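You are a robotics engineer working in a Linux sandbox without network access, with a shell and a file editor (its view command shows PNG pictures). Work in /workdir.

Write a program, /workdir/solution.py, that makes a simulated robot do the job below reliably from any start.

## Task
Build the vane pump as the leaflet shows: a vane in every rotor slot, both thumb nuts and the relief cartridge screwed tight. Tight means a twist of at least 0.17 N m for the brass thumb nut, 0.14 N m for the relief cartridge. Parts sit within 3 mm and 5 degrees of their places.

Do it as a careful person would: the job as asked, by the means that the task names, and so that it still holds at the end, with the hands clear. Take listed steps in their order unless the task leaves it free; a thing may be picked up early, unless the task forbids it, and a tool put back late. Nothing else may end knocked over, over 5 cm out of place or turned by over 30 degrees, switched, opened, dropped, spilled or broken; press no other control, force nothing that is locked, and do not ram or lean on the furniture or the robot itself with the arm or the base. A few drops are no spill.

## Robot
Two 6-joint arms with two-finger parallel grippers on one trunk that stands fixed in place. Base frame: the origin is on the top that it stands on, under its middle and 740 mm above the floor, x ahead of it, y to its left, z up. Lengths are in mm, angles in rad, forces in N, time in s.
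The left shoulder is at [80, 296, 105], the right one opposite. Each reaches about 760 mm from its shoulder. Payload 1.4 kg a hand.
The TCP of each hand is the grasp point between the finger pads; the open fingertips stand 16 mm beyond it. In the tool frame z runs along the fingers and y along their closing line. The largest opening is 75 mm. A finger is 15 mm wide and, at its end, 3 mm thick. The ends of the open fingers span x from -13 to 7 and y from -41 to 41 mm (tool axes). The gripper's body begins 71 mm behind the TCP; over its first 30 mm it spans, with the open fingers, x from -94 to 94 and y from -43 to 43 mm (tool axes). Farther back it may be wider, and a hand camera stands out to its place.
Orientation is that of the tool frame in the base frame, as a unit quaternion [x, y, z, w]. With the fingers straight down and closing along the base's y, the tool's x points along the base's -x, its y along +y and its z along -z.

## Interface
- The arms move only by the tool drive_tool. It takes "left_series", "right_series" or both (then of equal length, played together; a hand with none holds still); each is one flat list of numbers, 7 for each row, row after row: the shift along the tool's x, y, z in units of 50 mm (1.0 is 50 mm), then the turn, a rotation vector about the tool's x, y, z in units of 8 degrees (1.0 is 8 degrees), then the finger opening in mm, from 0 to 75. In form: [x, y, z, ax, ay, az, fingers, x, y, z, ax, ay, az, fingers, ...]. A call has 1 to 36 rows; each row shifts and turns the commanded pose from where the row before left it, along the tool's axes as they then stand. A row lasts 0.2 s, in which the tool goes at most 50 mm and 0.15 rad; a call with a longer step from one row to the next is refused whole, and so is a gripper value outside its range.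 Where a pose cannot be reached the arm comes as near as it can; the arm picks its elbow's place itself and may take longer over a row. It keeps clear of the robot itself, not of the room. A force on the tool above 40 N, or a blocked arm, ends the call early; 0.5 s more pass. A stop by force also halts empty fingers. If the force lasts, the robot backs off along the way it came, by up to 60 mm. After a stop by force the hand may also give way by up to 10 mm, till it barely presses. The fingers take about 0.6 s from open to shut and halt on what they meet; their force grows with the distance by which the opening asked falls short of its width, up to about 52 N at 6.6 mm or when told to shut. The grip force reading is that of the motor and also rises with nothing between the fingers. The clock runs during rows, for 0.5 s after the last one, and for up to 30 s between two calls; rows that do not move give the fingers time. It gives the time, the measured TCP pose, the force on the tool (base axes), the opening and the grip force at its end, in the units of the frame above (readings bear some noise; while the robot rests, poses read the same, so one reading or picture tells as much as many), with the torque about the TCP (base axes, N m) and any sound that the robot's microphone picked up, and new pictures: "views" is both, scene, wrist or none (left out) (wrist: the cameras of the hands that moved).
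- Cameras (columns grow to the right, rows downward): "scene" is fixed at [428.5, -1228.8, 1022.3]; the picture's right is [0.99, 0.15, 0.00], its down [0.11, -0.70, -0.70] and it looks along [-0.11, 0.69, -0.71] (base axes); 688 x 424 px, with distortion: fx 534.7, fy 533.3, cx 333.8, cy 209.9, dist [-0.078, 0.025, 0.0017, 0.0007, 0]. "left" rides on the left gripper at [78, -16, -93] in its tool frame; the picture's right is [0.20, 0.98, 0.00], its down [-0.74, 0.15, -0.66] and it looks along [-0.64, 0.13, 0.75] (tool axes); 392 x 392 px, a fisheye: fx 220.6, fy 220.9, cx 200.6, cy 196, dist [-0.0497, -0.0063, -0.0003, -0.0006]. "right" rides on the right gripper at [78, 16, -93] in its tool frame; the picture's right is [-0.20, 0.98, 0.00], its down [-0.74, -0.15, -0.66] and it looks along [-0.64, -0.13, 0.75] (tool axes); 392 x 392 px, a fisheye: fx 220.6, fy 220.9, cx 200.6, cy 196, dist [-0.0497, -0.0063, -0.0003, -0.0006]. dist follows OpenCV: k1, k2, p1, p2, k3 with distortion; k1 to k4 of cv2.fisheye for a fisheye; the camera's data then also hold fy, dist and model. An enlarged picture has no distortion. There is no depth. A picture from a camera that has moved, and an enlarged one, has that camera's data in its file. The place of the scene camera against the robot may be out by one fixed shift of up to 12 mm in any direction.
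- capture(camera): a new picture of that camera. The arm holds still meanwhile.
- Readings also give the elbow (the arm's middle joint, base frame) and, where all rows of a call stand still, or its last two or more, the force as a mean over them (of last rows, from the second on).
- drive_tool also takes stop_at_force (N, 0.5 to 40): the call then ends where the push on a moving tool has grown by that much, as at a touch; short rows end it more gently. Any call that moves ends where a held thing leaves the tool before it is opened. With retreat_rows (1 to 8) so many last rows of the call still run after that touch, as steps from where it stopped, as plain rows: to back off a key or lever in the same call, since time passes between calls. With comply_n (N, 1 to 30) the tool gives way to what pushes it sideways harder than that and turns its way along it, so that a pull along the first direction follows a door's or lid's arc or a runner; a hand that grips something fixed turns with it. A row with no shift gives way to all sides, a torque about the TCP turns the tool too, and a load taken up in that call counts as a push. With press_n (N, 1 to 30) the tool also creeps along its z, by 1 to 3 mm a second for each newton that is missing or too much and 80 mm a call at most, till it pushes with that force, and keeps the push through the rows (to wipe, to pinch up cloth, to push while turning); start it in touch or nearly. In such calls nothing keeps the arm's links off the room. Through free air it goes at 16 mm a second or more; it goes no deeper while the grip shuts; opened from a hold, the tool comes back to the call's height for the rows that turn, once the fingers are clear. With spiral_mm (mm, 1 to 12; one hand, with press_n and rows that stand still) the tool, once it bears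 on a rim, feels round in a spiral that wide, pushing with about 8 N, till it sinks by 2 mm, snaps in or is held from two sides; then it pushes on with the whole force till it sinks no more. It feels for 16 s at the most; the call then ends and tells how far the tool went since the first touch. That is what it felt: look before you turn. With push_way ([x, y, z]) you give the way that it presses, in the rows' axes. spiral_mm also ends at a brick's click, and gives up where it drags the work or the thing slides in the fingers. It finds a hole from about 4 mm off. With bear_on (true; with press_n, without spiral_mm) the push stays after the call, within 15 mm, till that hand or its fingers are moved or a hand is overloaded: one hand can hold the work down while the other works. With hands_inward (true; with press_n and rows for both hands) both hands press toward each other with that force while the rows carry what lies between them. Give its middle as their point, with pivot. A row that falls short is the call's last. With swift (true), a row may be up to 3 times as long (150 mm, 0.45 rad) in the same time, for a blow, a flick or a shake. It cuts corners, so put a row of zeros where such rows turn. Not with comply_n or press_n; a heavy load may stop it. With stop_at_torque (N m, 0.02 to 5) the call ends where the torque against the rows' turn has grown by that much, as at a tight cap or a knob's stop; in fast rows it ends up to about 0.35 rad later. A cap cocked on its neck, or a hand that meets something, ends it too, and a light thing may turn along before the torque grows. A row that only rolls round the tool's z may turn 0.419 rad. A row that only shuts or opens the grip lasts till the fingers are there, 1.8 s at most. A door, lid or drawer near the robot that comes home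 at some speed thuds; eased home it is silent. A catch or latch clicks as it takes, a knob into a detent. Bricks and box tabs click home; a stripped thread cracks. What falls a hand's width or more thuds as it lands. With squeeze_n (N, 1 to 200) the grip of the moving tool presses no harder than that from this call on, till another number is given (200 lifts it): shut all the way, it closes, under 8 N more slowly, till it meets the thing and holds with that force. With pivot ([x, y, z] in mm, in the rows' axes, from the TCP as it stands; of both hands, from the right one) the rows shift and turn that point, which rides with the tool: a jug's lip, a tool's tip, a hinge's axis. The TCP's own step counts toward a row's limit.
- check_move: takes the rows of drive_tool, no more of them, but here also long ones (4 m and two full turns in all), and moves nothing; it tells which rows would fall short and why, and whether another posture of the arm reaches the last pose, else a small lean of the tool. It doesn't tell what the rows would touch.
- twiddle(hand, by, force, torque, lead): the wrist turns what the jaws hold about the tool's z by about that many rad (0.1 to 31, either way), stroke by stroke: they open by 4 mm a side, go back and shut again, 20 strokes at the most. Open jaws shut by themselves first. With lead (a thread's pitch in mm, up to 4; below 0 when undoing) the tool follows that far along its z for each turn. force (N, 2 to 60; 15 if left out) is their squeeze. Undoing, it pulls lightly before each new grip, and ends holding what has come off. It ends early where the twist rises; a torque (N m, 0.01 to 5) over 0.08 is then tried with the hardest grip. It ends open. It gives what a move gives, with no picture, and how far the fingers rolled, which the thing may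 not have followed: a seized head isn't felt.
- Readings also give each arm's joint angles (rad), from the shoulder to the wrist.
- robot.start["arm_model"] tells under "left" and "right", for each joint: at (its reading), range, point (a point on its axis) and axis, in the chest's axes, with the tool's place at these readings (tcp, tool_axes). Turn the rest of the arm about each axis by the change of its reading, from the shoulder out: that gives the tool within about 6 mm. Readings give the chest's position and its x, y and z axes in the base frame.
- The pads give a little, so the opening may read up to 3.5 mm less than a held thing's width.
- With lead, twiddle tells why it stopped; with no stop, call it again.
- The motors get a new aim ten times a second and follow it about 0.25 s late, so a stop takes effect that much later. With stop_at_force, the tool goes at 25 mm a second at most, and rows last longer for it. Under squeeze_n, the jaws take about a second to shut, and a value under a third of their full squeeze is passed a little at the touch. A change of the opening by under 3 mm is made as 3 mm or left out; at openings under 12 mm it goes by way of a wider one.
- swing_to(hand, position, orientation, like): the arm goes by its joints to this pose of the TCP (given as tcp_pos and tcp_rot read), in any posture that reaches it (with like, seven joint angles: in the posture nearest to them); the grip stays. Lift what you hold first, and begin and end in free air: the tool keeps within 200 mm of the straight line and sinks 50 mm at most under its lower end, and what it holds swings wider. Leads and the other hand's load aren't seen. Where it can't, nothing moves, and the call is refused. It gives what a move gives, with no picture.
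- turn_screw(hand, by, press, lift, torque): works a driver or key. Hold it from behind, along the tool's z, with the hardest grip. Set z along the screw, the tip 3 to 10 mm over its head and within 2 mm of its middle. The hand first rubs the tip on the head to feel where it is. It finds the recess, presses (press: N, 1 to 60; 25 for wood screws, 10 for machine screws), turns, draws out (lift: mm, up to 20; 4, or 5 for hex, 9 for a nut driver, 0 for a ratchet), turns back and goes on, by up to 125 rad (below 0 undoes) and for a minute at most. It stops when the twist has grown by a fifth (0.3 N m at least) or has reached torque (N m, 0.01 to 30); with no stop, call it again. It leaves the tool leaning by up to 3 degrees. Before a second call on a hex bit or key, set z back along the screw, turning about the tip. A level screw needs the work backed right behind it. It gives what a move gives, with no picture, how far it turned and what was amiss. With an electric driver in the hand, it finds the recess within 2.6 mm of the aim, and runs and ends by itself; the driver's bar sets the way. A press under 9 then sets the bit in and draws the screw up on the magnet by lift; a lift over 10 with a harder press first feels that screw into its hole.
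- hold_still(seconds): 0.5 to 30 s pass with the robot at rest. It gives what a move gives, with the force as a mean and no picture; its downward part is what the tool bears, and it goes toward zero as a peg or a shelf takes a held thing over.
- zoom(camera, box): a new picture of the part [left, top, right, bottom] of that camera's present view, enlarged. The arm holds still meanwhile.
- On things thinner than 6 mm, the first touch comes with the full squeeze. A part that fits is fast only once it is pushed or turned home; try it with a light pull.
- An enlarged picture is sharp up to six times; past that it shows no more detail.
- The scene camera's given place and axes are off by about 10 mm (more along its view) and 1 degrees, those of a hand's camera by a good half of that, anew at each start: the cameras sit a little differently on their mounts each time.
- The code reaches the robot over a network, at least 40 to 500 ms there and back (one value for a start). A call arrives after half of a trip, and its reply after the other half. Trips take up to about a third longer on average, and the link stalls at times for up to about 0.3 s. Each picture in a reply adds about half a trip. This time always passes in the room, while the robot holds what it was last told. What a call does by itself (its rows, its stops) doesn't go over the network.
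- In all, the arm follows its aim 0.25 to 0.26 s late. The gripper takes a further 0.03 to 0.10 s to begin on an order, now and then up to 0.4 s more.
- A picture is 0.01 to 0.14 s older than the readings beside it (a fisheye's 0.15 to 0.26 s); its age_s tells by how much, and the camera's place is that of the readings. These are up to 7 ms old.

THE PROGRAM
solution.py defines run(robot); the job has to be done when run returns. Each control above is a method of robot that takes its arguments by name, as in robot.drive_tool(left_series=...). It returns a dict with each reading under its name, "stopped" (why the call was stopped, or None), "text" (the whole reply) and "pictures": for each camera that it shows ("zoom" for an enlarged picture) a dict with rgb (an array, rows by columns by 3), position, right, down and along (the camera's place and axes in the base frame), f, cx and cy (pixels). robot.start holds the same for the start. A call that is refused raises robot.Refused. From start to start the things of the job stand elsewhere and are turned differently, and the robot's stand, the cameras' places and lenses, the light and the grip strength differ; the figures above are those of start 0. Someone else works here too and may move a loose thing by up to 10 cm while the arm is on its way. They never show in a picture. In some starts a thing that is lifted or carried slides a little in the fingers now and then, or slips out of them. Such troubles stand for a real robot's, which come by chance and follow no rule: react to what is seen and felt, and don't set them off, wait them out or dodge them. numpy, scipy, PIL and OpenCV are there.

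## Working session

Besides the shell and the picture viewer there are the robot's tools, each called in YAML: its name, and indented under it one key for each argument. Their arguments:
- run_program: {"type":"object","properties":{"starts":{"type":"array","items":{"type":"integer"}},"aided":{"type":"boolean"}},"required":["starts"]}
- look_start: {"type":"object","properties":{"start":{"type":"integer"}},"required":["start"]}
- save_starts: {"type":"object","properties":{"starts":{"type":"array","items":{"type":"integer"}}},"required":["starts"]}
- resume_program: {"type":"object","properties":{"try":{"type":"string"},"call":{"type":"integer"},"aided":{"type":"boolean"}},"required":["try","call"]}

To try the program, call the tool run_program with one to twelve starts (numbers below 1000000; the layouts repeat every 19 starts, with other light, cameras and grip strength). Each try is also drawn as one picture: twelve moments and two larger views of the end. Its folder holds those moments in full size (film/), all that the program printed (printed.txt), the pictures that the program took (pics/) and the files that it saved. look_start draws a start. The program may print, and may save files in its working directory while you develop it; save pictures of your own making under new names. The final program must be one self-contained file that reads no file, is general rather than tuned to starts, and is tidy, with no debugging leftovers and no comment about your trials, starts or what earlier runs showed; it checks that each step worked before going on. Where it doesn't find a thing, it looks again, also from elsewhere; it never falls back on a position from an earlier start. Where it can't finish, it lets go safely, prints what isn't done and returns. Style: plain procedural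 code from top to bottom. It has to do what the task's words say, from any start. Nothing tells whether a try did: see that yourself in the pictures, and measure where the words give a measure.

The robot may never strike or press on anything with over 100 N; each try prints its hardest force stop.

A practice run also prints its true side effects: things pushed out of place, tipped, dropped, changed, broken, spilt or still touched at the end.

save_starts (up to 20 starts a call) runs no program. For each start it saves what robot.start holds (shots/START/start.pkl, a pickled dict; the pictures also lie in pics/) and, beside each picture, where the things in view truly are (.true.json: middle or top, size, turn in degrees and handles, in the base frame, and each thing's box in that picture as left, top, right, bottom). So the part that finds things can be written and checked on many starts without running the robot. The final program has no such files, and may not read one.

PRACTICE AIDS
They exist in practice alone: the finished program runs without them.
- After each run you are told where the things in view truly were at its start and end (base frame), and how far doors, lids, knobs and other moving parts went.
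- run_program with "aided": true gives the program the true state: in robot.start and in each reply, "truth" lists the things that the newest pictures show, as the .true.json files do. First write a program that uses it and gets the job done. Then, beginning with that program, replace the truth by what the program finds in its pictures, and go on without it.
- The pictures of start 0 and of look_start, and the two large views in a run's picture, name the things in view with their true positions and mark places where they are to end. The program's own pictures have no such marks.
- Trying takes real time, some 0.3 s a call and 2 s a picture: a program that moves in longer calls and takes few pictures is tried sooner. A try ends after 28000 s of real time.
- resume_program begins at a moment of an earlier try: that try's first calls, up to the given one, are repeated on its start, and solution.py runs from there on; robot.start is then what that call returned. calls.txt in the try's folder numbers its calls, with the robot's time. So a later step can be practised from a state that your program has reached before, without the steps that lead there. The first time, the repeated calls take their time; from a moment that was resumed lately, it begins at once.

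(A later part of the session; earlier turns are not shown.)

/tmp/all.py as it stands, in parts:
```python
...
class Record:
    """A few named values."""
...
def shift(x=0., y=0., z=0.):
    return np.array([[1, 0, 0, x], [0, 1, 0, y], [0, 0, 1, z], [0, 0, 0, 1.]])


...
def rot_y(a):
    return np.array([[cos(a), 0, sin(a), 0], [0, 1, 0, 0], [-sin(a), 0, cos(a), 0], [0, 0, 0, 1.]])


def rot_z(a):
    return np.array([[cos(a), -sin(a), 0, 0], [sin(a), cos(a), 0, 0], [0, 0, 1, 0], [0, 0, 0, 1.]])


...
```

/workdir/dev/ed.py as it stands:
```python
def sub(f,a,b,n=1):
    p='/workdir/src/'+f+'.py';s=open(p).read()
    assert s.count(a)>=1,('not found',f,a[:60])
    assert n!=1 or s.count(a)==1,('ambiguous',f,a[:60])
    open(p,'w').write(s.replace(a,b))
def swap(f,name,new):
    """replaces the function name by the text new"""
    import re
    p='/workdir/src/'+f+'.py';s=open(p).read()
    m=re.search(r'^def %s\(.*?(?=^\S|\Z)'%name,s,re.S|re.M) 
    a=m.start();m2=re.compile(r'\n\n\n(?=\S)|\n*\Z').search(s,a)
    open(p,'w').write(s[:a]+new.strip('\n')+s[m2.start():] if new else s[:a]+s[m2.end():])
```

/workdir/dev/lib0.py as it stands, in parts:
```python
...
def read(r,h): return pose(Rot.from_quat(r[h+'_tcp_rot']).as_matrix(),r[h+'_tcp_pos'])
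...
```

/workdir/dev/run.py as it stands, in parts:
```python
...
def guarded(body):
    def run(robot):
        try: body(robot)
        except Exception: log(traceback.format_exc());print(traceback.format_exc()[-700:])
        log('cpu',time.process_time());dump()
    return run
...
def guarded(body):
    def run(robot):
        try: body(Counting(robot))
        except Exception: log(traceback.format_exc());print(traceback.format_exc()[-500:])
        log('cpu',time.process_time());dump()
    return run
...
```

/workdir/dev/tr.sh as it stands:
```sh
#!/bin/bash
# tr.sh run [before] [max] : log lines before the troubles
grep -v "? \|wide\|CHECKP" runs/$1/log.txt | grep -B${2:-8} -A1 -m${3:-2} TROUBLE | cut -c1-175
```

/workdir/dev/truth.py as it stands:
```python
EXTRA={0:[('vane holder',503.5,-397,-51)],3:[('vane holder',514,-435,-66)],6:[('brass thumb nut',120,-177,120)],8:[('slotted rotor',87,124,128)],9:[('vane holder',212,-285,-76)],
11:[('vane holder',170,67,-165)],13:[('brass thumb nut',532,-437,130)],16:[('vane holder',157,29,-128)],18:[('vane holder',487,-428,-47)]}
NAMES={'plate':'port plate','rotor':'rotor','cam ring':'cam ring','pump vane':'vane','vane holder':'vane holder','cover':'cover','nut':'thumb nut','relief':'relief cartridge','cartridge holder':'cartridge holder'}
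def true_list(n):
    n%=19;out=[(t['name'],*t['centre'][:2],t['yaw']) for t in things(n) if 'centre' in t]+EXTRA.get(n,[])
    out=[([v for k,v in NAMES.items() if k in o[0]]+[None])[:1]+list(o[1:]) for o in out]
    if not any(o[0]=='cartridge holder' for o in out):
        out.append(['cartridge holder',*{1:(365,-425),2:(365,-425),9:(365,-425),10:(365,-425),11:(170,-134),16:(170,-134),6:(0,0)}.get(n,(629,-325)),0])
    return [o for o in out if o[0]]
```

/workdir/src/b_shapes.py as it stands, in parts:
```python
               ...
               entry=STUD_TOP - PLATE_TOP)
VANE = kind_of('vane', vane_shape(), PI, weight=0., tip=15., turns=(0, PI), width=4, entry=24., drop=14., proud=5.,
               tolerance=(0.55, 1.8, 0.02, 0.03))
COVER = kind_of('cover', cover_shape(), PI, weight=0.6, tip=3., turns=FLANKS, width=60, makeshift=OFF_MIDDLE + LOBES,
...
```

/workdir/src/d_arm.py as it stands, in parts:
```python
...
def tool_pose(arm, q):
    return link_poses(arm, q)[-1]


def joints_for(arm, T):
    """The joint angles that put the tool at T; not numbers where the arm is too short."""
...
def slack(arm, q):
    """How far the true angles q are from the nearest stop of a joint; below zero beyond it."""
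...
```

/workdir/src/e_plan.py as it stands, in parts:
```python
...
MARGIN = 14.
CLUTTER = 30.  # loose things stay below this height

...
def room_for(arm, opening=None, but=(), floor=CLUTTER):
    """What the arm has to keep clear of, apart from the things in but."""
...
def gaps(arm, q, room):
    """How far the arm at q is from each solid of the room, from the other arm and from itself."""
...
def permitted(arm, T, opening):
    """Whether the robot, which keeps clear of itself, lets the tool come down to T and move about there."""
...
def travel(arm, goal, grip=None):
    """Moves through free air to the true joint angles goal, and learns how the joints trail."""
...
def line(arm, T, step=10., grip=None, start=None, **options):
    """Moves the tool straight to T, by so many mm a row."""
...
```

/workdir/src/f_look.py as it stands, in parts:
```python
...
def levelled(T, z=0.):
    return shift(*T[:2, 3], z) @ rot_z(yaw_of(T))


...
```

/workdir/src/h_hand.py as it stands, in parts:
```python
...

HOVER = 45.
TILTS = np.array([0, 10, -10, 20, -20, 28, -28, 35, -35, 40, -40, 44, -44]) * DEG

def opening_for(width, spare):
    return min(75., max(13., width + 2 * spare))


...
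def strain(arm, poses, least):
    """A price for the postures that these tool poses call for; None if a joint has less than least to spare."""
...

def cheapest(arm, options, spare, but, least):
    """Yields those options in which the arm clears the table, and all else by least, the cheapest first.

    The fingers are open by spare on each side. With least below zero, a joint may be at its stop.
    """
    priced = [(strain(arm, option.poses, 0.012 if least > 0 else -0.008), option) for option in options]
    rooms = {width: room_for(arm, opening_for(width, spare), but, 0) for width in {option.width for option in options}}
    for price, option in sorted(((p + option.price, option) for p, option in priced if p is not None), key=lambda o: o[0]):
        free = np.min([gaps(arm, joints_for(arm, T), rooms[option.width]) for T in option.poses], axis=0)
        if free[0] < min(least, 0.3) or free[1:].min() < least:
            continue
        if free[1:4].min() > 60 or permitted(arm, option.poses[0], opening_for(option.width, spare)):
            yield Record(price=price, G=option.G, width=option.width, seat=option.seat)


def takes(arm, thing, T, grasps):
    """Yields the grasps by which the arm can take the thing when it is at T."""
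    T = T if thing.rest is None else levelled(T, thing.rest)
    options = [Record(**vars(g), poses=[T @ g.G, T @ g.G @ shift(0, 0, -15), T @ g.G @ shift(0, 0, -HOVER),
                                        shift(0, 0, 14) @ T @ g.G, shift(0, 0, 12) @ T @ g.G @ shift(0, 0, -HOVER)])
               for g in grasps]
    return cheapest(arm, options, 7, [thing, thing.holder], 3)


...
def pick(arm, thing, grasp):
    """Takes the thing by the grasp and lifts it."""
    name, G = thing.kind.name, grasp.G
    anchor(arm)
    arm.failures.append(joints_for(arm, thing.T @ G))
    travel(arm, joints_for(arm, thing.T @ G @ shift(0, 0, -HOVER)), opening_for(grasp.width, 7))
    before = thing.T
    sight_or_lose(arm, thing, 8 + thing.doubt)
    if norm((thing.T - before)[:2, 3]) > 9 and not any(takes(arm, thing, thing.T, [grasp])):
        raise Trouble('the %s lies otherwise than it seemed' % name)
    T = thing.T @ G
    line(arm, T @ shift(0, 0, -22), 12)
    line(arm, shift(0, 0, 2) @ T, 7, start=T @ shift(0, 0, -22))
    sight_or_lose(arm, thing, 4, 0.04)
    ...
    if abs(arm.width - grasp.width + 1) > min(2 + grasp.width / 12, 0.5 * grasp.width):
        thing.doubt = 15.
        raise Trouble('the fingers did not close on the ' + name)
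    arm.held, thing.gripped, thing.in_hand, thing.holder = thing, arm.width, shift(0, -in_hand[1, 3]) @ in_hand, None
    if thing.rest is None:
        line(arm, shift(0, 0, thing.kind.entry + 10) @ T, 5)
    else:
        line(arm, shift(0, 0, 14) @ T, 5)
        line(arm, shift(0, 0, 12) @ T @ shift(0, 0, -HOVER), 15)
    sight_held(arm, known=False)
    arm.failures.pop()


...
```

```bash
cd /workdir; python - <<'E'
exec(open('/workdir/dev/ed.py').read())
swap('e_plan','raised','''
def leaning(arm, T, otherwise):
    """The joint angles that put the tool at T, leaning it outward where they must."""
    outward = rot_z(np.arctan2(*(T[:3, 3] - arm.base)[1::-1]))
    for lean in np.arange(0, 0.9, 0.05):
        q = joints_for(arm, shift(*T[:3, 3]) @ outward @ rot_y(-lean) @ outward.T @ shift(*-T[:3, 3]) @ T)
        if slack(arm, q) > 0:
            return q
    return otherwise


def raised(arm, q, height):
    return leaning(arm, shift(0, 0, height) @ tool_pose(arm, q), q)


def backed(arm, T, rise=0.):
    """The joint angles for the tool to hover over T."""
    return leaning(arm, shift(0, 0, rise) @ T @ shift(0, 0, -HOVER), joints_for(arm, T))
''')
sub('h_hand',"HOVER = 45.\n","")
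sub('e_plan',"CLUTTER = 30.","HOVER = 45.\nCLUTTER = 30.")
swap('h_hand','cheapest','''
def cheapest(arm, options, spare, but, least):
    """Yields those options in which the arm clears the table, and all else by least, the cheapest first.

    The fingers are open by spare on each side. With least below zero, a joint may be at its stop.
    """
    priced = [(strain(arm, option.poses, 0.012 if least > 0 else -0.008), option) for option in options]
    rooms = {width: room_for(arm, opening_for(width, spare), but, 0) for width in {option.width for option in options}}
    for price, option in sorted(((p + option.price, option) for p, option in priced if p is not None), key=lambda o: o[0]):
        postures = [joints_for(arm, T) for T in option.poses] + [backed(arm, option.poses[0])] * (option.seat is None or spare > 5)
        free = np.min([gaps(arm, q, rooms[option.width]) for q in postures], axis=0)
        if free[0] < min(least, 0.3) or free[1:].min() < least:
            continue
        if free[1:4].min() > 60 or permitted(arm, option.poses[0], opening_for(option.width, spare)):
            yield Record(price=price, G=option.G, width=option.width, seat=option.seat)
'''.replace("(option.seat is None or spare > 5)","hover").replace("def cheapest(arm, options, spare, but, least):","def cheapest(arm, options, spare, but, least, hover=False):"))
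swap('h_hand','takes','''
def takes(arm, thing, T, grasps):
    """Yields the grasps by which the arm can take the thing when it is at T."""
    T = T if thing.rest is None else levelled(T, thing.rest)
    options = [Record(**vars(g), poses=[T @ g.G, T @ g.G @ shift(0, 0, -22), shift(0, 0, 14) @ T @ g.G]) for g in grasps]
    return cheapest(arm, options, 7, [thing, thing.holder], 3, hover=True)
''')
sub('h_hand',"travel(arm, joints_for(arm, thing.T @ G @ shift(0, 0, -HOVER)),","travel(arm, backed(arm, thing.T @ G),")
sub('h_hand',"line(arm, shift(0, 0, 12) @ T @ shift(0, 0, -HOVER), 15)","line(arm, tool_pose(arm, backed(arm, T, 12)), 15)")
sub('b_shapes',"drop=14., proud=5.,\n               tolerance","drop=14., proud=5.,\n               makeshift=[(0, -PI / 2, 11), (0, PI / 2, 11)], tolerance")
E
sed -i "s/11:(170,-134),16/3:(0,900),11:(170,-134),16/" dev/truth.py
(python dev/t21.py 12 3 9 > v/f1.txt &  python dev/t21.py 16 0 15 > v/f2.txt; wait); cat v/f1.txt v/f2.txt
```

```text
12 plat:0 roto:0 ring:0 v:0 v:0 v:0 v:0 v:0 v:0 v:0 v:0 cove:0 nut:0(4.2) nut:R35>0(4.2) cart:R10>35(2.4) 25s
3 plat:0 roto:0 ring:0 v:0 v:0 v:10 v:10 v:10 v:20 v:20 v:20 cove:10 nut:0(4.1) nut:R40>0(4.1) cart:R20>35(2.4) 22s
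9 plat:10 roto:0 ring:0 v:0 v:0 v:0 v:0 v:10 v:10 v:28 v:28 cove:L0>0 nut:0(4.1) nut:0(4.2) cart:35(1.3) 22s
16 plat:0 roto:0 ring:0 v:0 v:0 v:0 v:0 v:0 v:0 v:10 vane:R10>0 cove:NONE[758. 373.] nut:0(4.1) nut:R0>0(4.1) cart:L0>35(1.7) 30s
0 plat:0 roto:0 ring:0 v:0 v:0 v:0 v:0 v:0 v:10 v:10 v:20 cove:44 nut:R20>0(4.2) nut:0(4.2) cart:35(2.4) 20s
15 plat:0 roto:0 ring:0 v:0 v:0 v:0 v:0 v:0 v:0 v:10 v:10 cove:L0>0 nut:0(4.1) nut:R40>0(4.1) cart:R0>35(2.2) 23s
```

```bash
cd /workdir; cat > solution.py <<'E'
exec(open('/workdir/dev/run.py').read())
run=guarded(_run)
E
```

```text
(no output)
```

run_program:
  starts: [59,68]
  aided: true

```text
start 59: the program ran to its end; ended at 1820 s after 3025 calls; force stops 0; side effects: none; picture: runs/028_start59/film.png
truly, at the start (base frame, mm): bronze port plate middle [125.0, -64.0, 4.0], turned 153.0 degrees; cam ring middle [433.0, -156.0, 12.0], turned -148.0 degrees; slotted rotor middle [369.0, -14.0, 12.0], turned 106.0 degrees; pump vane middle [139.0, -426.0, 16.0], turned 33.0 degrees; pump vane middle [161.0, -460.0, 16.0], turned 33.0 degrees; pump vane middle [182.0, -493.0, 16.0], turned 33.0 degrees; pump vane middle [204.0, -527.0, 16.0], turned 33.0 degrees; pump vane middle [173.0, -404.0, 16.0], turned 33.0 degrees; pump vane middle [194.0, -438.0, 16.0], turned 33.0 degrees; pump vane middle [216.0, -472.0, 16.0], turned 33.0 degrees; pump vane middle [238.0, -505.0, 16.0], turned 33.0 degrees; clear pump cover middle [364.0, 178.0, 6.0], turned 66.0 degrees; brass thumb nut middle [98.0, -175.0, 7.0], turned 14.0 degrees; brass thumb nut middle [328.0, -386.0, 7.0], turned -163.0 degrees; relief cartridge middle [223.0, -640.0, 13.0], turned -35.0 degrees; vane holder middle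 [188.0, -466.0, 6.0], turned -57.0 degrees
truly, at the end (base frame, mm): bronze port plate middle [295.0, -160.0, 48.0], turned 90.0 degrees; cam ring middle [295.0, -160.0, 64.0], turned -90.0 degrees; slotted rotor middle [295.0, -160.0, 64.0], turned 90.0 degrees; pump vane middle [279.0, -161.0, 64.0], turned -180.0 degrees; pump vane middle [295.0, -145.0, 64.0], turned -90.0 degrees; pump vane middle [309.0, -160.0, 64.0], turned -180.0 degrees; pump vane middle [305.0, -171.0, 64.0], turned 135.0 degrees; pump vane middle [283.0, -149.0, 64.0], turned -45.0 degrees; pump vane middle [284.0, -171.0, 64.0], turned 44.0 degrees; pump vane middle [305.0, -150.0, 64.0], turned 45.0 degrees; pump vane middle [295.0, -176.0, 64.0], turned 88.0 degrees; clear pump cover middle [295.0, -160.0, 82.0], turned 90.0 degrees; brass thumb nut middle [295.0, -120.0, 95.0], turned 109.0 degrees; brass thumb nut middle [295.0, -200.0, 95.0], turned -34.0 degrees; relief cartridge middle [295.0, -252.0, 39.0], turned -90.0 degrees; vane holder middle [189.0, -467.0, 6.0], turned -57.0 degrees
The pump is built.

start 68: the program ran to its end; ended at 1746 s after 2499 calls; force stops 0; side effects: vane is still touched; picture: runs/028_start68/film.png
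truly, at the start (base frame, mm): bronze port plate middle [534.0, 279.0, 4.0], turned -139.0 degrees; cam ring middle [473.0, 77.0, 12.0], turned 38.0 degrees; slotted rotor middle [331.0, 306.0, 12.0], turned -43.0 degrees; pump vane middle [223.0, 102.0, 16.0], turned -75.0 degrees; pump vane middle [185.0, 91.0, 16.0], turned -75.0 degrees; pump vane middle [146.0, 81.0, 16.0], turned -75.0 degrees; pump vane middle [107.0, 71.0, 16.0], turned -75.0 degrees; pump vane middle [234.0, 63.0, 16.0], turned -75.0 degrees; clear pump cover middle [565.0, 444.0, 6.0], turned 73.0 degrees; brass thumb nut middle [52.0, 94.0, 7.0], turned -25.0 degrees; brass thumb nut middle [375.0, -91.0, 7.0], turned 33.0 degrees; relief cartridge middle [30.0, -91.0, 13.0], turned 65.0 degrees; cartridge holder middle [170.0, -134.0, 9.0], turned -135.0 degrees; vane holder middle [170.0, 67.0, 6.0], turned -165.0 degrees; leaflet middle [628.0, -22.0, 133.0], turned -135.0 degrees; blanking plate middle [689.0, -548.0, 9.0], turned 135.0 degrees
truly, at the end (base frame, mm): bronze port plate middle [378.0, 173.0, 48.0], turned -135.0 degrees; cam ring middle [379.0, 173.0, 64.0], turned -135.0 degrees; slotted rotor middle [378.0, 173.0, 64.0], turned -44.0 degrees; pump vane middle [393.0, 173.0, 64.0], turned 0.0 degrees; pump vane middle [222.0, 102.0, 16.0], turned -74.0 degrees; pump vane middle [367.0, 184.0, 64.0], turned -45.0 degrees; pump vane middle [361.0, 173.0, 64.0], turned 1.0 degrees; pump vane middle [363.0, 163.0, 155.0], turned 44.0 degrees; pump vane middle [389.0, 184.0, 64.0], turned 44.0 degrees; pump vane middle [378.0, 158.0, 64.0], turned -90.0 degrees; pump vane middle [389.0, 162.0, 64.0], turned -46.0 degrees; clear pump cover middle [565.0, 444.0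, 6.0], turned 73.0 degrees; brass thumb nut middle [52.0, 94.0, 7.0], turned -25.0 degrees; brass thumb nut middle [375.0, -91.0, 7.0], turned 33.0 degrees; relief cartridge middle [30.0, -91.0, 13.0], turned 65.0 degrees; vane holder middle [170.0, 67.0, 6.0], turned -164.0 degrees
Trouble: the fingers did not get round the port plate.
Trouble: the rotor does not show.
Trouble: the rotor does not show.
Trouble: the rotor does not show.
Trouble: the rotor does not show.
s not show

During handling of the above exception, another exception occurred:

Traceback (most recent call last):
  File "<string>", line 75, in run
  File "/workdir/src/k_run.py", line 73, in run
    while to_do and attempt(*to_do[0][1:]):
                    ~~~~~~~^^^^^^^^^^^^^^^
  File "<string>", line 84, in attempt
  File "/workdir/src/k_run.py", line 52, in attempt
    note('TROUBLE', trouble)
    ~~~~^^^^^^^^^^^^^^^^^^^^
  File "<string>", line 100, in note
<run_path>.Abort: dev abort
```

```bash
cd /workdir; for r in runs/028*; do echo $r; grep -A1 "TROUBLE\|Traceback" $r/log.txt | cut -c1-170; tail -2 $r/log.txt| cut -c1-170; done
```

```text
runs/028_start59
1810.1 STEP 17 withdraw []
1820.2 cpu 187.845255137
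runs/028_start68
 189.9 TROUBLE the fingers did not get round the port plate
 189.9     pick:97 < fetch:96 < fit_part:154 < stack:171 < attempt:49
--
1366.8 TROUBLE the rotor does not show
1366.8     sight_seat:180 < offer:188 < insert:205 < fit_part:161 < fit_vane:200 < attempt:49
--
1466.4 TROUBLE the rotor does not show
1466.4     sight_seat:180 < offer:188 < insert:205 < fit_part:161 < fit_vane:200 < attempt:49
--
1556.8 TROUBLE the rotor does not show
1556.8     sight_seat:180 < offer:188 < insert:205 < fit_part:161 < fit_vane:200 < attempt:49
--
1646.2 TROUBLE the rotor does not show
1646.2     sight_seat:180 < offer:188 < insert:205 < fit_part:161 < fit_vane:200 < attempt:49
--
1745.7 TROUBLE the rotor does not show
1745.7     sight_seat:180 < offer:188 < insert:205 < fit_part:161 < fit_vane:200 < attempt:49
1745.7 Traceback (most recent call last):
  File "/workdir/src/k_run.py", line 49, in attempt
--
Traceback (most recent call last):
  File "<string>", line 75, in run
--
    note('TROUBLE', trouble)
    ~~~~^^^^^^^^^^^^^^^^^^^^

1745.7 cpu 113.399417532
```

```bash
cd /workdir; dev/tr.sh 028_start68 9 2; grep -c . runs/028_start68/log.txt; grep " rotor l" runs/028_start68/log.txt | awk '{printf "%s:%s:%s ",$2,$5,$7}' | cut -c1-1500
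```

```text
  62.6 #7 pump l f382 score 0.49 len 5120 [ 1.52 -0.76 -1.05 -0.39  0.19 -0.11]
  69.0 #8 pump l f439 score 0.52 len 5396 [-0.45 -2.03  0.72 -0.45  0.09 -0.37]
  81.7 #9 pump l f440 score 0.56 len 5077 [ 2.   -2.06 -0.25 -0.37 -0.35  0.25]
  88.7 #10 leaflet l f206 score 0.56 len 1217 [-15.26 -12.33   5.24  -0.23  -0.18   4.18]
 113.9 STEP 2 stack ['port plate', 44.0]
 166.2 #30 port plate l f624 score 0.60 len 2164 [ 1.26 -2.66  1.59 -0.05  0.08  0.65]
 166.2 plan port plate tilt 0.0 [ 0.02  0.99  0.79  1.37 -0.    1.07] [-0.26  0.3   1.73  1.12 -0.    1.44]
 174.1 #31 port plate l f614 score 0.55 len 3479 [ 1.89  0.88 -1.01  0.32 -0.72  0.22]
 178.5 #32 port plate l f565 score 0.60 len 3775 [-0.58 -0.74  0.55 -0.06  0.09  0.22]
 189.9 TROUBLE the fingers did not get round the port plate
 189.9     pick:97 < fetch:96 < fit_part:154 < stack:171 < attempt:49
--
1298.7 plan vane tilt 0.0 [-1.08  0.12  2.06  0.96 -0.01 -0.23] [-0.47  0.32  1.63  1.2   0.01 -1.1 ]
1340.0 #143 vane holder l f694 score 0.58 len 2899 [ 0.43  0.01 -1.11 -0.1  -0.03  0.02]
1344.3 #144 vane holder l f542 score 0.59 len 2481 [-0.69 -0.26  0.52 -0.27  0.08 -0.03]
1350.5 picked vane miss 0.9 [-0.9   0.22  0.82  0.    0.   -0.  ] width 2.8 55.7
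1353.9 #145 held vane l f1462 score 0.59 len 556 [-0.53  0.06  1.33 -0.12  0.21 -0.32]
1358.9 #146 held vane l f1462 score 0.39 len 663 [ 0.04  0.04  0.02  0.05 -0.05  0.01]
1358.9 #147 rotor l f1150 score 0.00 len 0 [-7.21  0.02  0.04 -0.37  0.32 -4.91]
1362.1 #148 rotor l f1240 score 0.00 len 0 [-7.21  0.02  0.04 -0.37  0.32 -4.91]
1364.5 #149 rotor l f1325 score 0.00 len 0 [-7.21  0.02  0.04 -0.37  0.32 -4.91]
1366.8 TROUBLE the rotor does not show
1366.8     sight_seat:180 < offer:188 < insert:205 < fit_part:161 < fit_vane:200 < attempt:49
364
#19:l:score #20:l:score #46:f829:0.58 #47:f997:0.58 #48:f912:0.58 #49:l:score #50:l:score #52:l:score #54:l:score #56:l:score #59:l:score #81:f956:0.70 #83:f915:0.69 #85:f912:0.68 #86:f989:0.68 #92:f1135:0.61 #94:f1089:0.61 #96:f1091:0.62 #98:f1087:0.62 #99:f1186:0.62 #105:f1160:0.62 #107:f1131:0.61 #108:f1237:0.65 #114:f968:0.68 #116:f938:0.66 #118:f942:0.66 #119:f1027:0.70 #125:f972:0.67 #127:f946:0.67 #129:f942:0.66 #130:f1051:0.70 #136:f959:0.61 #138:f925:0.63 #140:f924:0.61 #141:f1008:0.62 #147:f1150:0.00 #148:f1240:0.00 #149:f1325:0.00 #160:f1184:0.00 #161:f1279:0.00 #162:f1350:0.00 #171:f1154:0.00 #172:f1220:0.00 #173:f1306:0.00 #182:f1146:0.00 #183:f1235:0.00 #184:f1319:0.00 #193:f1144:0.00 #194:f1220:0.00 #195:f1303:0.00 
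```

```bash
cd /workdir; wc -l src/*.py; cat src/a_geo.py src/b_shapes.py
```

```text
  221 src/a_geo.py
  179 src/b_shapes.py
  181 src/c_vision.py
  156 src/d_arm.py
  267 src/e_plan.py
  302 src/f_look.py
  179 src/g_find.py
  257 src/h_hand.py
  200 src/i_job.py
  148 src/j_screw.py
   76 src/k_run.py
 2166 total
import os

os.environ.setdefault('OPENBLAS_NUM_THREADS', '1')

from itertools import islice, product
from math import cos, sin

import cv2
import numpy as np
from numpy.linalg import inv, norm
from scipy.optimize import linear_sum_assignment
from scipy.spatial import ConvexHull, cKDTree
from scipy.spatial.transform import Rotation

cv2.setNumThreads(1)
PI = np.pi
DEG = PI / 180
UP = np.array([0., 0., 1.])


class Record:
    """A few named values."""

    def __init__(self, **values):
        vars(self).update(values)


class Trouble(Exception):
    """A step did not work."""


# ---------------------------------------------------------------- poses

def pose(p=(0, 0, 0), turn=(0, 0, 0)):
    """A 4 x 4 pose from a place and a rotation vector."""
    T = np.eye(4)
    T[:3, :3] = cv2.Rodrigues(np.array(turn, float))[0]
    T[:3, 3] = p
    return T


def shift(x=0., y=0., z=0.):
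    return np.array([[1, 0, 0, x], [0, 1, 0, y], [0, 0, 1, z], [0, 0, 0, 1.]])


def rot_x(a):
    return np.array([[1, 0, 0, 0], [0, cos(a), -sin(a), 0], [0, sin(a), cos(a), 0], [0, 0, 0, 1.]])


def rot_y(a):
    return np.array([[cos(a), 0, sin(a), 0], [0, 1, 0, 0], [-sin(a), 0, cos(a), 0], [0, 0, 0, 1.]])


def rot_z(a):
    return np.array([[cos(a), -sin(a), 0, 0], [sin(a), cos(a), 0, 0], [0, 0, 1, 0], [0, 0, 0, 1.]])


def twist(T):
    """The six numbers (place, rotation vector) that pose() makes T from."""
    R = T[:3, :3]
    w = np.array([R[2, 1] - R[1, 2], R[0, 2] - R[2, 0], R[1, 0] - R[0, 1]]) / 2
    s, c = norm(w), (np.trace(R) - 1) / 2
    if c < 0 and s < 1e-3:
        return np.r_[T[:3, 3], cv2.Rodrigues(R)[0].ravel()]
    return np.r_[T[:3, 3], w * (np.arctan2(s, c) / s if s > 1e-12 else 1)]


def moved(T, points):
    return np.asarray(points, float) @ T[:3, :3].T + T[:3, 3]


def yaw_of(T):
    return np.arctan2(T[1, 0] - T[0, 1], T[0, 0] + T[1, 1])


def tilt_of(T):
    return np.arccos(np.clip(T[2, 2], -1, 1))


def wrap(a, period=2 * PI):
    return (a + period / 2) % period - period / 2


def unit(v):
    return v / (norm(v, axis=-1, keepdims=True) + 1e-12)


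def blend(A, B, s):
    """The pose at the share s of the straight way from A to B."""
    d = twist(inv(A) @ B) * s
    return A @ pose(d[:3], d[3:])


# ---------------------------------------------------------------- shapes
# A shape is a list of convex solids and a table of short pieces of its edges. A row of the table
# holds the piece's middle, the way to its end, the normals of the two faces that meet there, a flag
# for a crease (other edges show only where they are the outline), and how deep in a hole it lies.

def edge_rows(a, b, n1, n2, crease, step, sunk=0.):
    n = max(1, int(round(norm(b - a) / step)))
    points = a + (b - a) * ((np.arange(n) + 0.5) / n)[:, None]
    return np.c_[points, np.tile(np.r_[(b - a) / (2 * n), n1, n2, crease, sunk], (n, 1))]


def solid(*levels, step=2.):
    """The convex solid round some (outline, height) levels."""
    points = np.vstack([np.c_[outline, np.full(len(outline), z)] for outline, z in levels])
    hull = ConvexHull(points)
    planes, rows = hull.equations, []
    for i, k in product(range(len(planes)), range(3)):
        j = hull.neighbors[i, k]
        flat = planes[i, :3] @ planes[j, :3]
        if j > i and flat < 0.9999:
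            a, b = points[np.delete(hull.simplices[i], k)]
            rows.append(edge_rows(a, b, planes[i, :3], planes[j, :3], flat < 0.8, step))
    planes = planes[np.unique(planes.round(3) + 0., axis=0, return_index=True)[1]]
    return Record(solids=[(planes, points[hull.vertices])], edges=np.vstack(rows))


def mark(outline, z, normal=UP, step=2.):
    """A closed line on a face: a hole's rim or a print."""
    points = np.c_[outline, np.full(len(outline), z)]
    rows = [edge_rows(a, b, normal, normal, 1, step) for a, b in zip(points, np.roll(points, 1, 0))]
    return Record(solids=[], edges=np.vstack(rows))


def hole(rim, foot, z, depth, step=2.):
    """A hole in the level z whose bevel runs from the outline rim down to the outline foot."""
    points, rows = np.c_[foot, np.full(len(foot), z - depth)], []
    for a, b in zip(points, np.roll(points, -1, 0)):
        normal = unit(unit(np.cross(UP, b - a)) + 0.8 * UP)
        rows.append(edge_rows(a, b, normal, normal, 1, step, depth))
    return joined(mark(rim, z, step=step), Record(solids=[], edges=np.vstack(rows)))


def unmarked(shape):
    """The shape as something that only hides what lies behind it."""
    return Record(solids=shape.solids, edges=shape.edges[:0])


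def placed(T, shape):
    R, e = T[:3, :3], shape.edges
    edges = np.c_[moved(T, e[:, :3]), e[:, 3:6] @ R.T, e[:, 6:9] @ R.T, e[:, 9:12] @ R.T, e[:, 12:]]
    back = inv(T)
    return Record(solids=[(planes @ back, moved(T, corners)) for planes, corners in shape.solids], edges=edges)


def joined(*shapes):
    return Record(solids=[s for shape in shapes for s in shape.solids],
                  edges=np.vstack([np.zeros((0, 14))] + [shape.edges for shape in shapes]))


def corners_of(shape):
    return np.vstack([corners for _, corners in shape.solids])


def circle(r, n=24, x=0., y=0., phase=0.):
    a = phase + np.arange(n) * 2 * PI / n
    return np.c_[x + r * np.cos(a), y + r * np.sin(a)]


def rectangle(length, width, x=0., y=0.):
    return np.array([[1, 1], [-1, 1], [-1, -1], [1, -1]]) * [length / 2, width / 2] + [x, y]


def bevelled(outline, z0, z1, bevel, step=2.):
    """A prism with bevelled top and bottom edges; outline(inset) gives its outline."""
    return solid((outline(bevel), z0), (outline(0), z0 + bevel), (outline(0), z1 - bevel), (outline(bevel), z1),
                 step=step)


def capped(outline, z0, z1, bevel, step=2.):
    """A prism with a bevelled top edge."""
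    return solid((outline(0), z0), (outline(0), z1 - bevel), (outline(bevel), z1), step=step)


def prism(outline, z0, z1, step=2.):
    return solid((outline, z0), (outline, z1), step=step)


def knurled(tips, valleys, teeth, z0, z1, bevel, step=2.):
    """A toothed wheel with bevelled ends; its solid is the core inside the teeth."""
    star = circle(1, 2 * teeth)
    radii = np.tile([tips, valleys], teeth)[:, None]
    rings = np.array([np.c_[star * (radii - inset), np.full(len(star), z)]
                      for inset, z in ((bevel, z0), (0, z0 + bevel), (0, z1 - bevel), (bevel, z1))])
    ahead = np.roll(rings, -1, 1)
    sides = unit(np.cross(ahead[:-1] - rings[:-1], rings[1:] - rings[:-1]))
    faces = [np.tile(-UP, (len(star), 1)), *sides, np.tile(UP, (len(star), 1))]
    rows = [edge_rows(rings[k, i], ahead[k, i], faces[k][i], faces[k + 1][i], 1, step)
            for k, i in product(range(4), range(len(star)))]
    rows += [edge_rows(rings[1, i], rings[2, i], sides[1, i - 1], sides[1, i], 1, step) for i in range(0, len(star), 2)]
    core = bevelled(lambda i: circle(valleys - 0.03 - i, teeth, phase=PI / teeth), z0, z1, bevel)
    return Record(solids=core.solids, edges=np.vstack(rows))


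def band(radius, z):
    """A line round a shaft."""
    points = np.c_[circle(radius + 0.05), np.full(24, z)]
    rows = [edge_rows(a, b, *[unit((a + b) * [1, 1, 0])] * 2, 1, 9) for a, b in zip(points, np.roll(points, 1, 0))]
    return Record(solids=[], edges=np.vstack(rows))


def hidden(eye, points, solids, slack=0.3):
    """Which points are hidden from the eye by one of the solids."""
    span = norm(eye - points, axis=1)
    way = (eye - points) / span[:, None]
    out = np.zeros(len(points), bool)
    for planes, corners in solids:
        middle = corners.mean(0)
        radius = norm(corners - middle, axis=1).max()
        along = ((middle - points) * way).sum(1)
        near = np.flatnonzero(~out & (along > -radius)
                              & (((middle - points) ** 2).sum(1) - along ** 2 < radius ** 2))
        if len(near):
            rate = way[near] @ planes[:, :3].T
            t = -(points[near] @ planes[:, :3].T + planes[:, 3] + 0.02) / np.where(abs(rate) < 1e-9, 1e-9, rate)
            enter = np.where(rate < -1e-9, t, 0).max(1).clip(0)
            leave = np.minimum(np.where(rate >= -1e-9, t, np.inf).min(1), span[near])
            out[near] = leave - enter > slack
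    return out


# ---------------------------------------------------------------- the things of the job
# The pump's frame lies on the table under the shaft, with x toward the relief port. A loose part's
# frame is in the middle of its underside as it is fitted, with x along its long side.

STUD_X, PORT_X = 40., 92.1
BODY_TOP, PORT_FOOT, PORT_TOP, SHAFT_TOP, STUD_TOP = 44., 18.8, 33.5, 74.2, 95.6
PLATE_TOP = BODY_TOP + 8
RING_TOP = PLATE_TOP + 24
COVER_TOP = RING_TOP + 12
POCKETS = list(product((-60, -20, 20, 60), (-20, 20)))
IN_SLOT = [rot_z(k * PI / 4) @ shift(15.5) for k in range(8)]
IN_POCKET = [shift(x, y, 4) @ rot_z(PI / 2) for x, y in POCKETS]


def lozenge(grow):
    """The outline that body, plate, ring and cover share, grown by so much."""
    a = np.array([13.5, 41, 66]) * DEG
    r = np.array([10.6, 10.7, 10.9]) + grow
    quarter = np.r_[np.c_[STUD_X + r * np.cos(a), r * np.sin(a)], circle(30 + grow, 32, phase=PI / 32)[5:8]]
    return np.vstack([quarter * signs for signs in product((1, -1), repeat=2)])


def stud_holes(z):
    return joined(*[hole(circle(4.47, 16, x), circle(3.48, 16, x), z, 1) for x in (-STUD_X, STUD_X)])


def pump_shape():
    base = 8.05
    bits = [bevelled(lambda i: rectangle(200.2 - 2 * i, 100.2 - 2 * i, 25), 0, 8, 1.7, 3),
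            capped(lambda i: lozenge(4.2 - i), base, BODY_TOP, 1.5),
            capped(lambda i: circle(6.85 - i), BODY_TOP + 0.05, 51.5, 0.6),
            capped(lambda i: rectangle(9.05 - 2 * i, 9.05 - 2 * i), BODY_TOP, SHAFT_TOP, 1.24),
            capped(lambda i: rectangle(36.2 - 2 * i, 28 - 2 * i, 58), base, 29.8, 3),
            prism(rectangle(34, 36, PORT_X), base, PORT_TOP),
            hole(circle(7.68, 24, PORT_X), circle(6.55, 24, PORT_X), PORT_TOP, 1.15),
            mark(rectangle(70.1, 14.05, 62.15, -38.1), base)]
    for side in (-1, 1):
        bits.append(capped(lambda i: circle(3 - i, 16, side * STUD_X), BODY_TOP + 0.05, STUD_TOP, 1))
        bits += [prism(circle(4.5, 6, 25 + end * 88.3, side * 39.2), base, 10.1) for end in (-1, 1)]
        plug = joined(prism(circle(12.1, 6, phase=PI / 6), 28, 42.25), capped(lambda i: circle(8.95 - i), 42.3, 49.15, 0.9))
        bits.append(placed(pose((0, 0, 24.85), (-side * PI / 2, 0, 0)), plug))
    return joined(*bits)


def plate_shape():
    bits = [bevelled(lambda i: lozenge(-i), 0, 8, 0.45), stud_holes(8),
            hole(circle(8.8, 16, phase=PI / 16), circle(7.8, 16, phase=PI / 16), 8, 1)]
    for k in range(4):
        a = (45 + 90 * k + np.linspace(-24, 24, 5)) * DEG
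        arc = np.c_[np.cos(a), np.sin(a)]
        bits.append(mark(np.r_[15.47 * arc, 19.5 * arc[::-1]], 8))
    return joined(*bits)


def ring_shape():
    bore = circle(1, 36)
    return joined(capped(lambda i: lozenge(-i), 0, 24, 0.5), stud_holes(24),
                  hole(bore * [26.5, 23.1], bore * [25.5, 22.1], 24, 1))


def cover_shape():
    sleeves = [mark(circle(r / np.cos(PI / 12), 12, x, phase=PI / 12), 12.05)
               for r in (5, 6) for x in (-STUD_X, STUD_X)]
    return joined(prism(lozenge(0), 0, 12), *sleeves)


def rotor_shape():
    def land(inset):
        half, r = 2.29 + inset, 21 - inset
        a = np.linspace(-1, 1, 4) * (PI / 8 - np.arcsin(half / r))
        return np.r_[[[half / sin(PI / 8), 0]], r * np.c_[np.cos(a), np.sin(a)]]

    hub = capped(lambda i: circle((9 - i) / cos(PI / 8), 8, phase=PI / 8), 0, 24, 0.82, 1.5)
    shape = joined(hub, *[placed(rot_z((k + 0.5) * PI / 4), capped(land, 0, 24, 0.82, 1.5)) for k in range(8)])
    shape.edges = shape.edges[shape.edges[:, 2] > 0.5]
    return shape


def vane_shape():
    return bevelled(lambda i: np.r_[rectangle(11 - 2 * i, 3), rectangle(10, 4 - 2 * i)], 0, 24, 0.5, 1.5)


def holder_shape():
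    pockets = [hole(rectangle(6.4, 13.6, x, y), rectangle(4.8, 12, x, y), 12, 0.8, 1.5) for x, y in POCKETS]
    return joined(prism(rectangle(160, 70), 0, 12, 4), *pockets)


def block_shape():
    return joined(prism(rectangle(50, 50), 0, 18, 3), mark(circle(7.5), 18))


def nut_shape():
    return joined(knurled(12.5, 11.84, 24, 2.94, 13, 0.34), unmarked(prism(circle(6), 0, 2.9)),
                  hole(circle(3.79, 16), circle(3.35, 16), 13.05, 0.44))


def cartridge_shape():
    return joined(bevelled(lambda i: circle(6 - i), 0, 19, 1.23), band(5.95, 5.52), band(5.95, 6.53),
                  unmarked(prism(circle(10), 16, 24)), knurled(13, 12.27, 20, 23.94, 41.94, 0.5))


def leaflet_shape():
    """The frame is in the middle of the sheet's lower edge, with x to the reader's right."""
    prints = [mark(rectangle(137, 68, 100.5, 46), 0.05, step=10), mark(rectangle(400, 88, 0, 227), 0.05, step=14)]
    sheet = joined(prism(rectangle(420, 302, 0, 151), -2, 0, 10), *prints)
    return joined(placed(rot_x(60.8 * DEG), sheet), prism(rectangle(420, 200, 0, 101), 0, 2, 10))


# Cuts through a finger: z, x of the front, y of the pad, y of the outer face, x of the back.
FINGER = np.array([(16, 5.3, 0, 2.2, -5.7), (14.44, 5.1, 0, 3.12, -7.5), (1.85, 5.05, 0.05, 5.37, -18.8),
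                   (-11.47, 5.3, 0.84, 7.6, -30.9), (-40, 5.5, 2.25, 19.36, -53.8), (-64, 5.5, 3, 25, -75)])


def fingers_shape(opening):
    """Both fingers in the tool frame; only their outlines count as edges."""
    bits = []
    for side, k in product((-1, 1), range(len(FINGER) - 1)):
        bit = solid(*[((np.array([[front, pad], [front, outer], [back, pad + 1], [back, pad]]) + [0, opening / 2])
                       * [1, side], z) for z, front, pad, outer, back in FINGER[k:k + 2]], step=1.5)
        e = bit.edges
        e[:, 12] = 0
        bit.edges = e[((abs(e[:, 5]) > 1e-3) | (e[:, 2] > 15)) & (e[:, 2] > -40)]
        bits.append(bit)
    return joined(*bits)


def kind_of(name, shape, period=2 * PI, **more):
    """A kind of thing. It looks the same after a turn by period; blocks are the corners of its bulk."""
    usual = dict(name=name, shape=shape, period=period, blocks=[corners_of(shape)], rest=0., spins=[np.eye(4)],
                 radius=norm(corners_of(shape)[:, :2], axis=1).max(), upright=None, turned=np.eye(4), makeshift=(),
                 tolerance=(0.6, 1.8, 0.02, 0.014), drop=0., proud=3., tight=0.)
    return Record(**{**usual, **more})


def lying(kind, turned, **more):
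    """The same kind of thing on its side; turned takes it there."""
    shape = placed(turned, kind.shape)
    same = {name: vars(kind)[name] for name in ('weight', 'tolerance', 'entry', 'drop')}
    return kind_of(kind.name, shape, upright=kind, turned=turned, rest=-corners_of(shape)[:, 2].min(), **same, **more)


PUMP = kind_of('pump body', pump_shape())
PUMP.blocks = [corners for _, corners in PUMP.shape.solids if corners[:, 2].max() > 11 or np.ptp(corners[:, 0]) > 50]
LEAFLET = kind_of('leaflet', leaflet_shape())
HOLDER = kind_of('vane holder', holder_shape(), PI)
HOLDER.blocks = [corners_of(joined(HOLDER.shape, prism(rectangle(124, 51), 12, 28)))]
BLOCK = kind_of('cartridge holder', block_shape(), PI / 2)

# A part weighs weight (N). It is gripped with the fingertips at the height tip of its frame, closing
# along its y turned by one of turns, where it is width wide; makeshift are further grips (place along
# x, turn, width) that only serve to bring it nearer. spins are turns that shift its teeth. It begins to
# go on at the height entry over its seat, lined up within tolerance (sideways, in height, in tilt and
# in turn). It is let go at the height drop, and then stands no more than proud over its seat. If it has
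# a thread, it is tight at the twist tight (N m).
FLANKS = np.array([0, 11.25, -11.25, 22.5, -22.5, 180, 191.25, 168.75, 202.5, 157.5]) * DEG
OFF_MIDDLE = [(x, turn, 60) for x in (-14, 14) for turn in np.array([0, 28, -28, 180, 208, 152]) * DEG]
LOBES = [(x, turn, 80 - 1.2 * abs(x)) for x in (-40, -28, 28, 40) for turn in FLANKS]
ASKEW = ([(0, turn * DEG, 31) for turn in (22, -22, 202, 158)]
         + [(-12, turn * DEG, 44) for turn in (75, 90, 105, -75, -90, -105)])
PLATE = kind_of('port plate', plate_shape(), PI, weight=2.4, tip=2., turns=FLANKS, width=60, makeshift=OFF_MIDDLE,
                entry=STUD_TOP - BODY_TOP)
ROTOR = kind_of('rotor', rotor_shape(), PI / 4, weight=1.8, tip=8., turns=(np.arange(8) + 0.5) * PI / 4, width=42,
                entry=SHAFT_TOP - PLATE_TOP)
RING = kind_of('cam ring', ring_shape(), PI, weight=3.7, tip=7., turns=FLANKS, width=60, makeshift=OFF_MIDDLE,
               entry=STUD_TOP - PLATE_TOP)
VANE = kind_of('vane', vane_shape(), PI, weight=0., tip=15., turns=(0, PI), width=4, entry=24., drop=14., proud=5.,
               makeshift=[(0, -PI / 2, 11), (0, PI / 2, 11)], tolerance=(0.55, 1.8, 0.02, 0.03))
COVER = kind_of('cover', cover_shape(), PI, weight=0.6, tip=3., turns=FLANKS, width=60, makeshift=OFF_MIDDLE + LOBES,
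                entry=STUD_TOP - RING_TOP)
NUT = kind_of('thumb nut', nut_shape(), PI / 12, weight=0.4, tip=3.5, turns=np.arange(12) * PI / 6, width=25,
              spins=[rot_z(a * DEG) for a in (0, 5, -5)], entry=STUD_TOP - COVER_TOP, drop=7., proud=10.,
              tight=0.17, tolerance=(0.6, 1.8, 0.02, 0.1))
CARTRIDGE = kind_of('relief cartridge', cartridge_shape(), PI / 10, weight=0.8, tip=28., turns=np.arange(10) * PI / 5,
                    width=26, spins=[rot_z(a * DEG) for a in (0, 6, -6)], entry=PORT_TOP - PORT_FOOT, drop=6.,
                    proud=8.5, tight=0.14, tolerance=(0.7, 1.8, 0.02, 0.1))
LYING_CARTRIDGE = lying(CARTRIDGE, rot_y(PI / 2) @ shift(0, 0, -33), tip=-7., turns=(0, PI), width=26,
                        spins=[rot_x(a * DEG) for a in (0, 6, -6)], makeshift=ASKEW)
```

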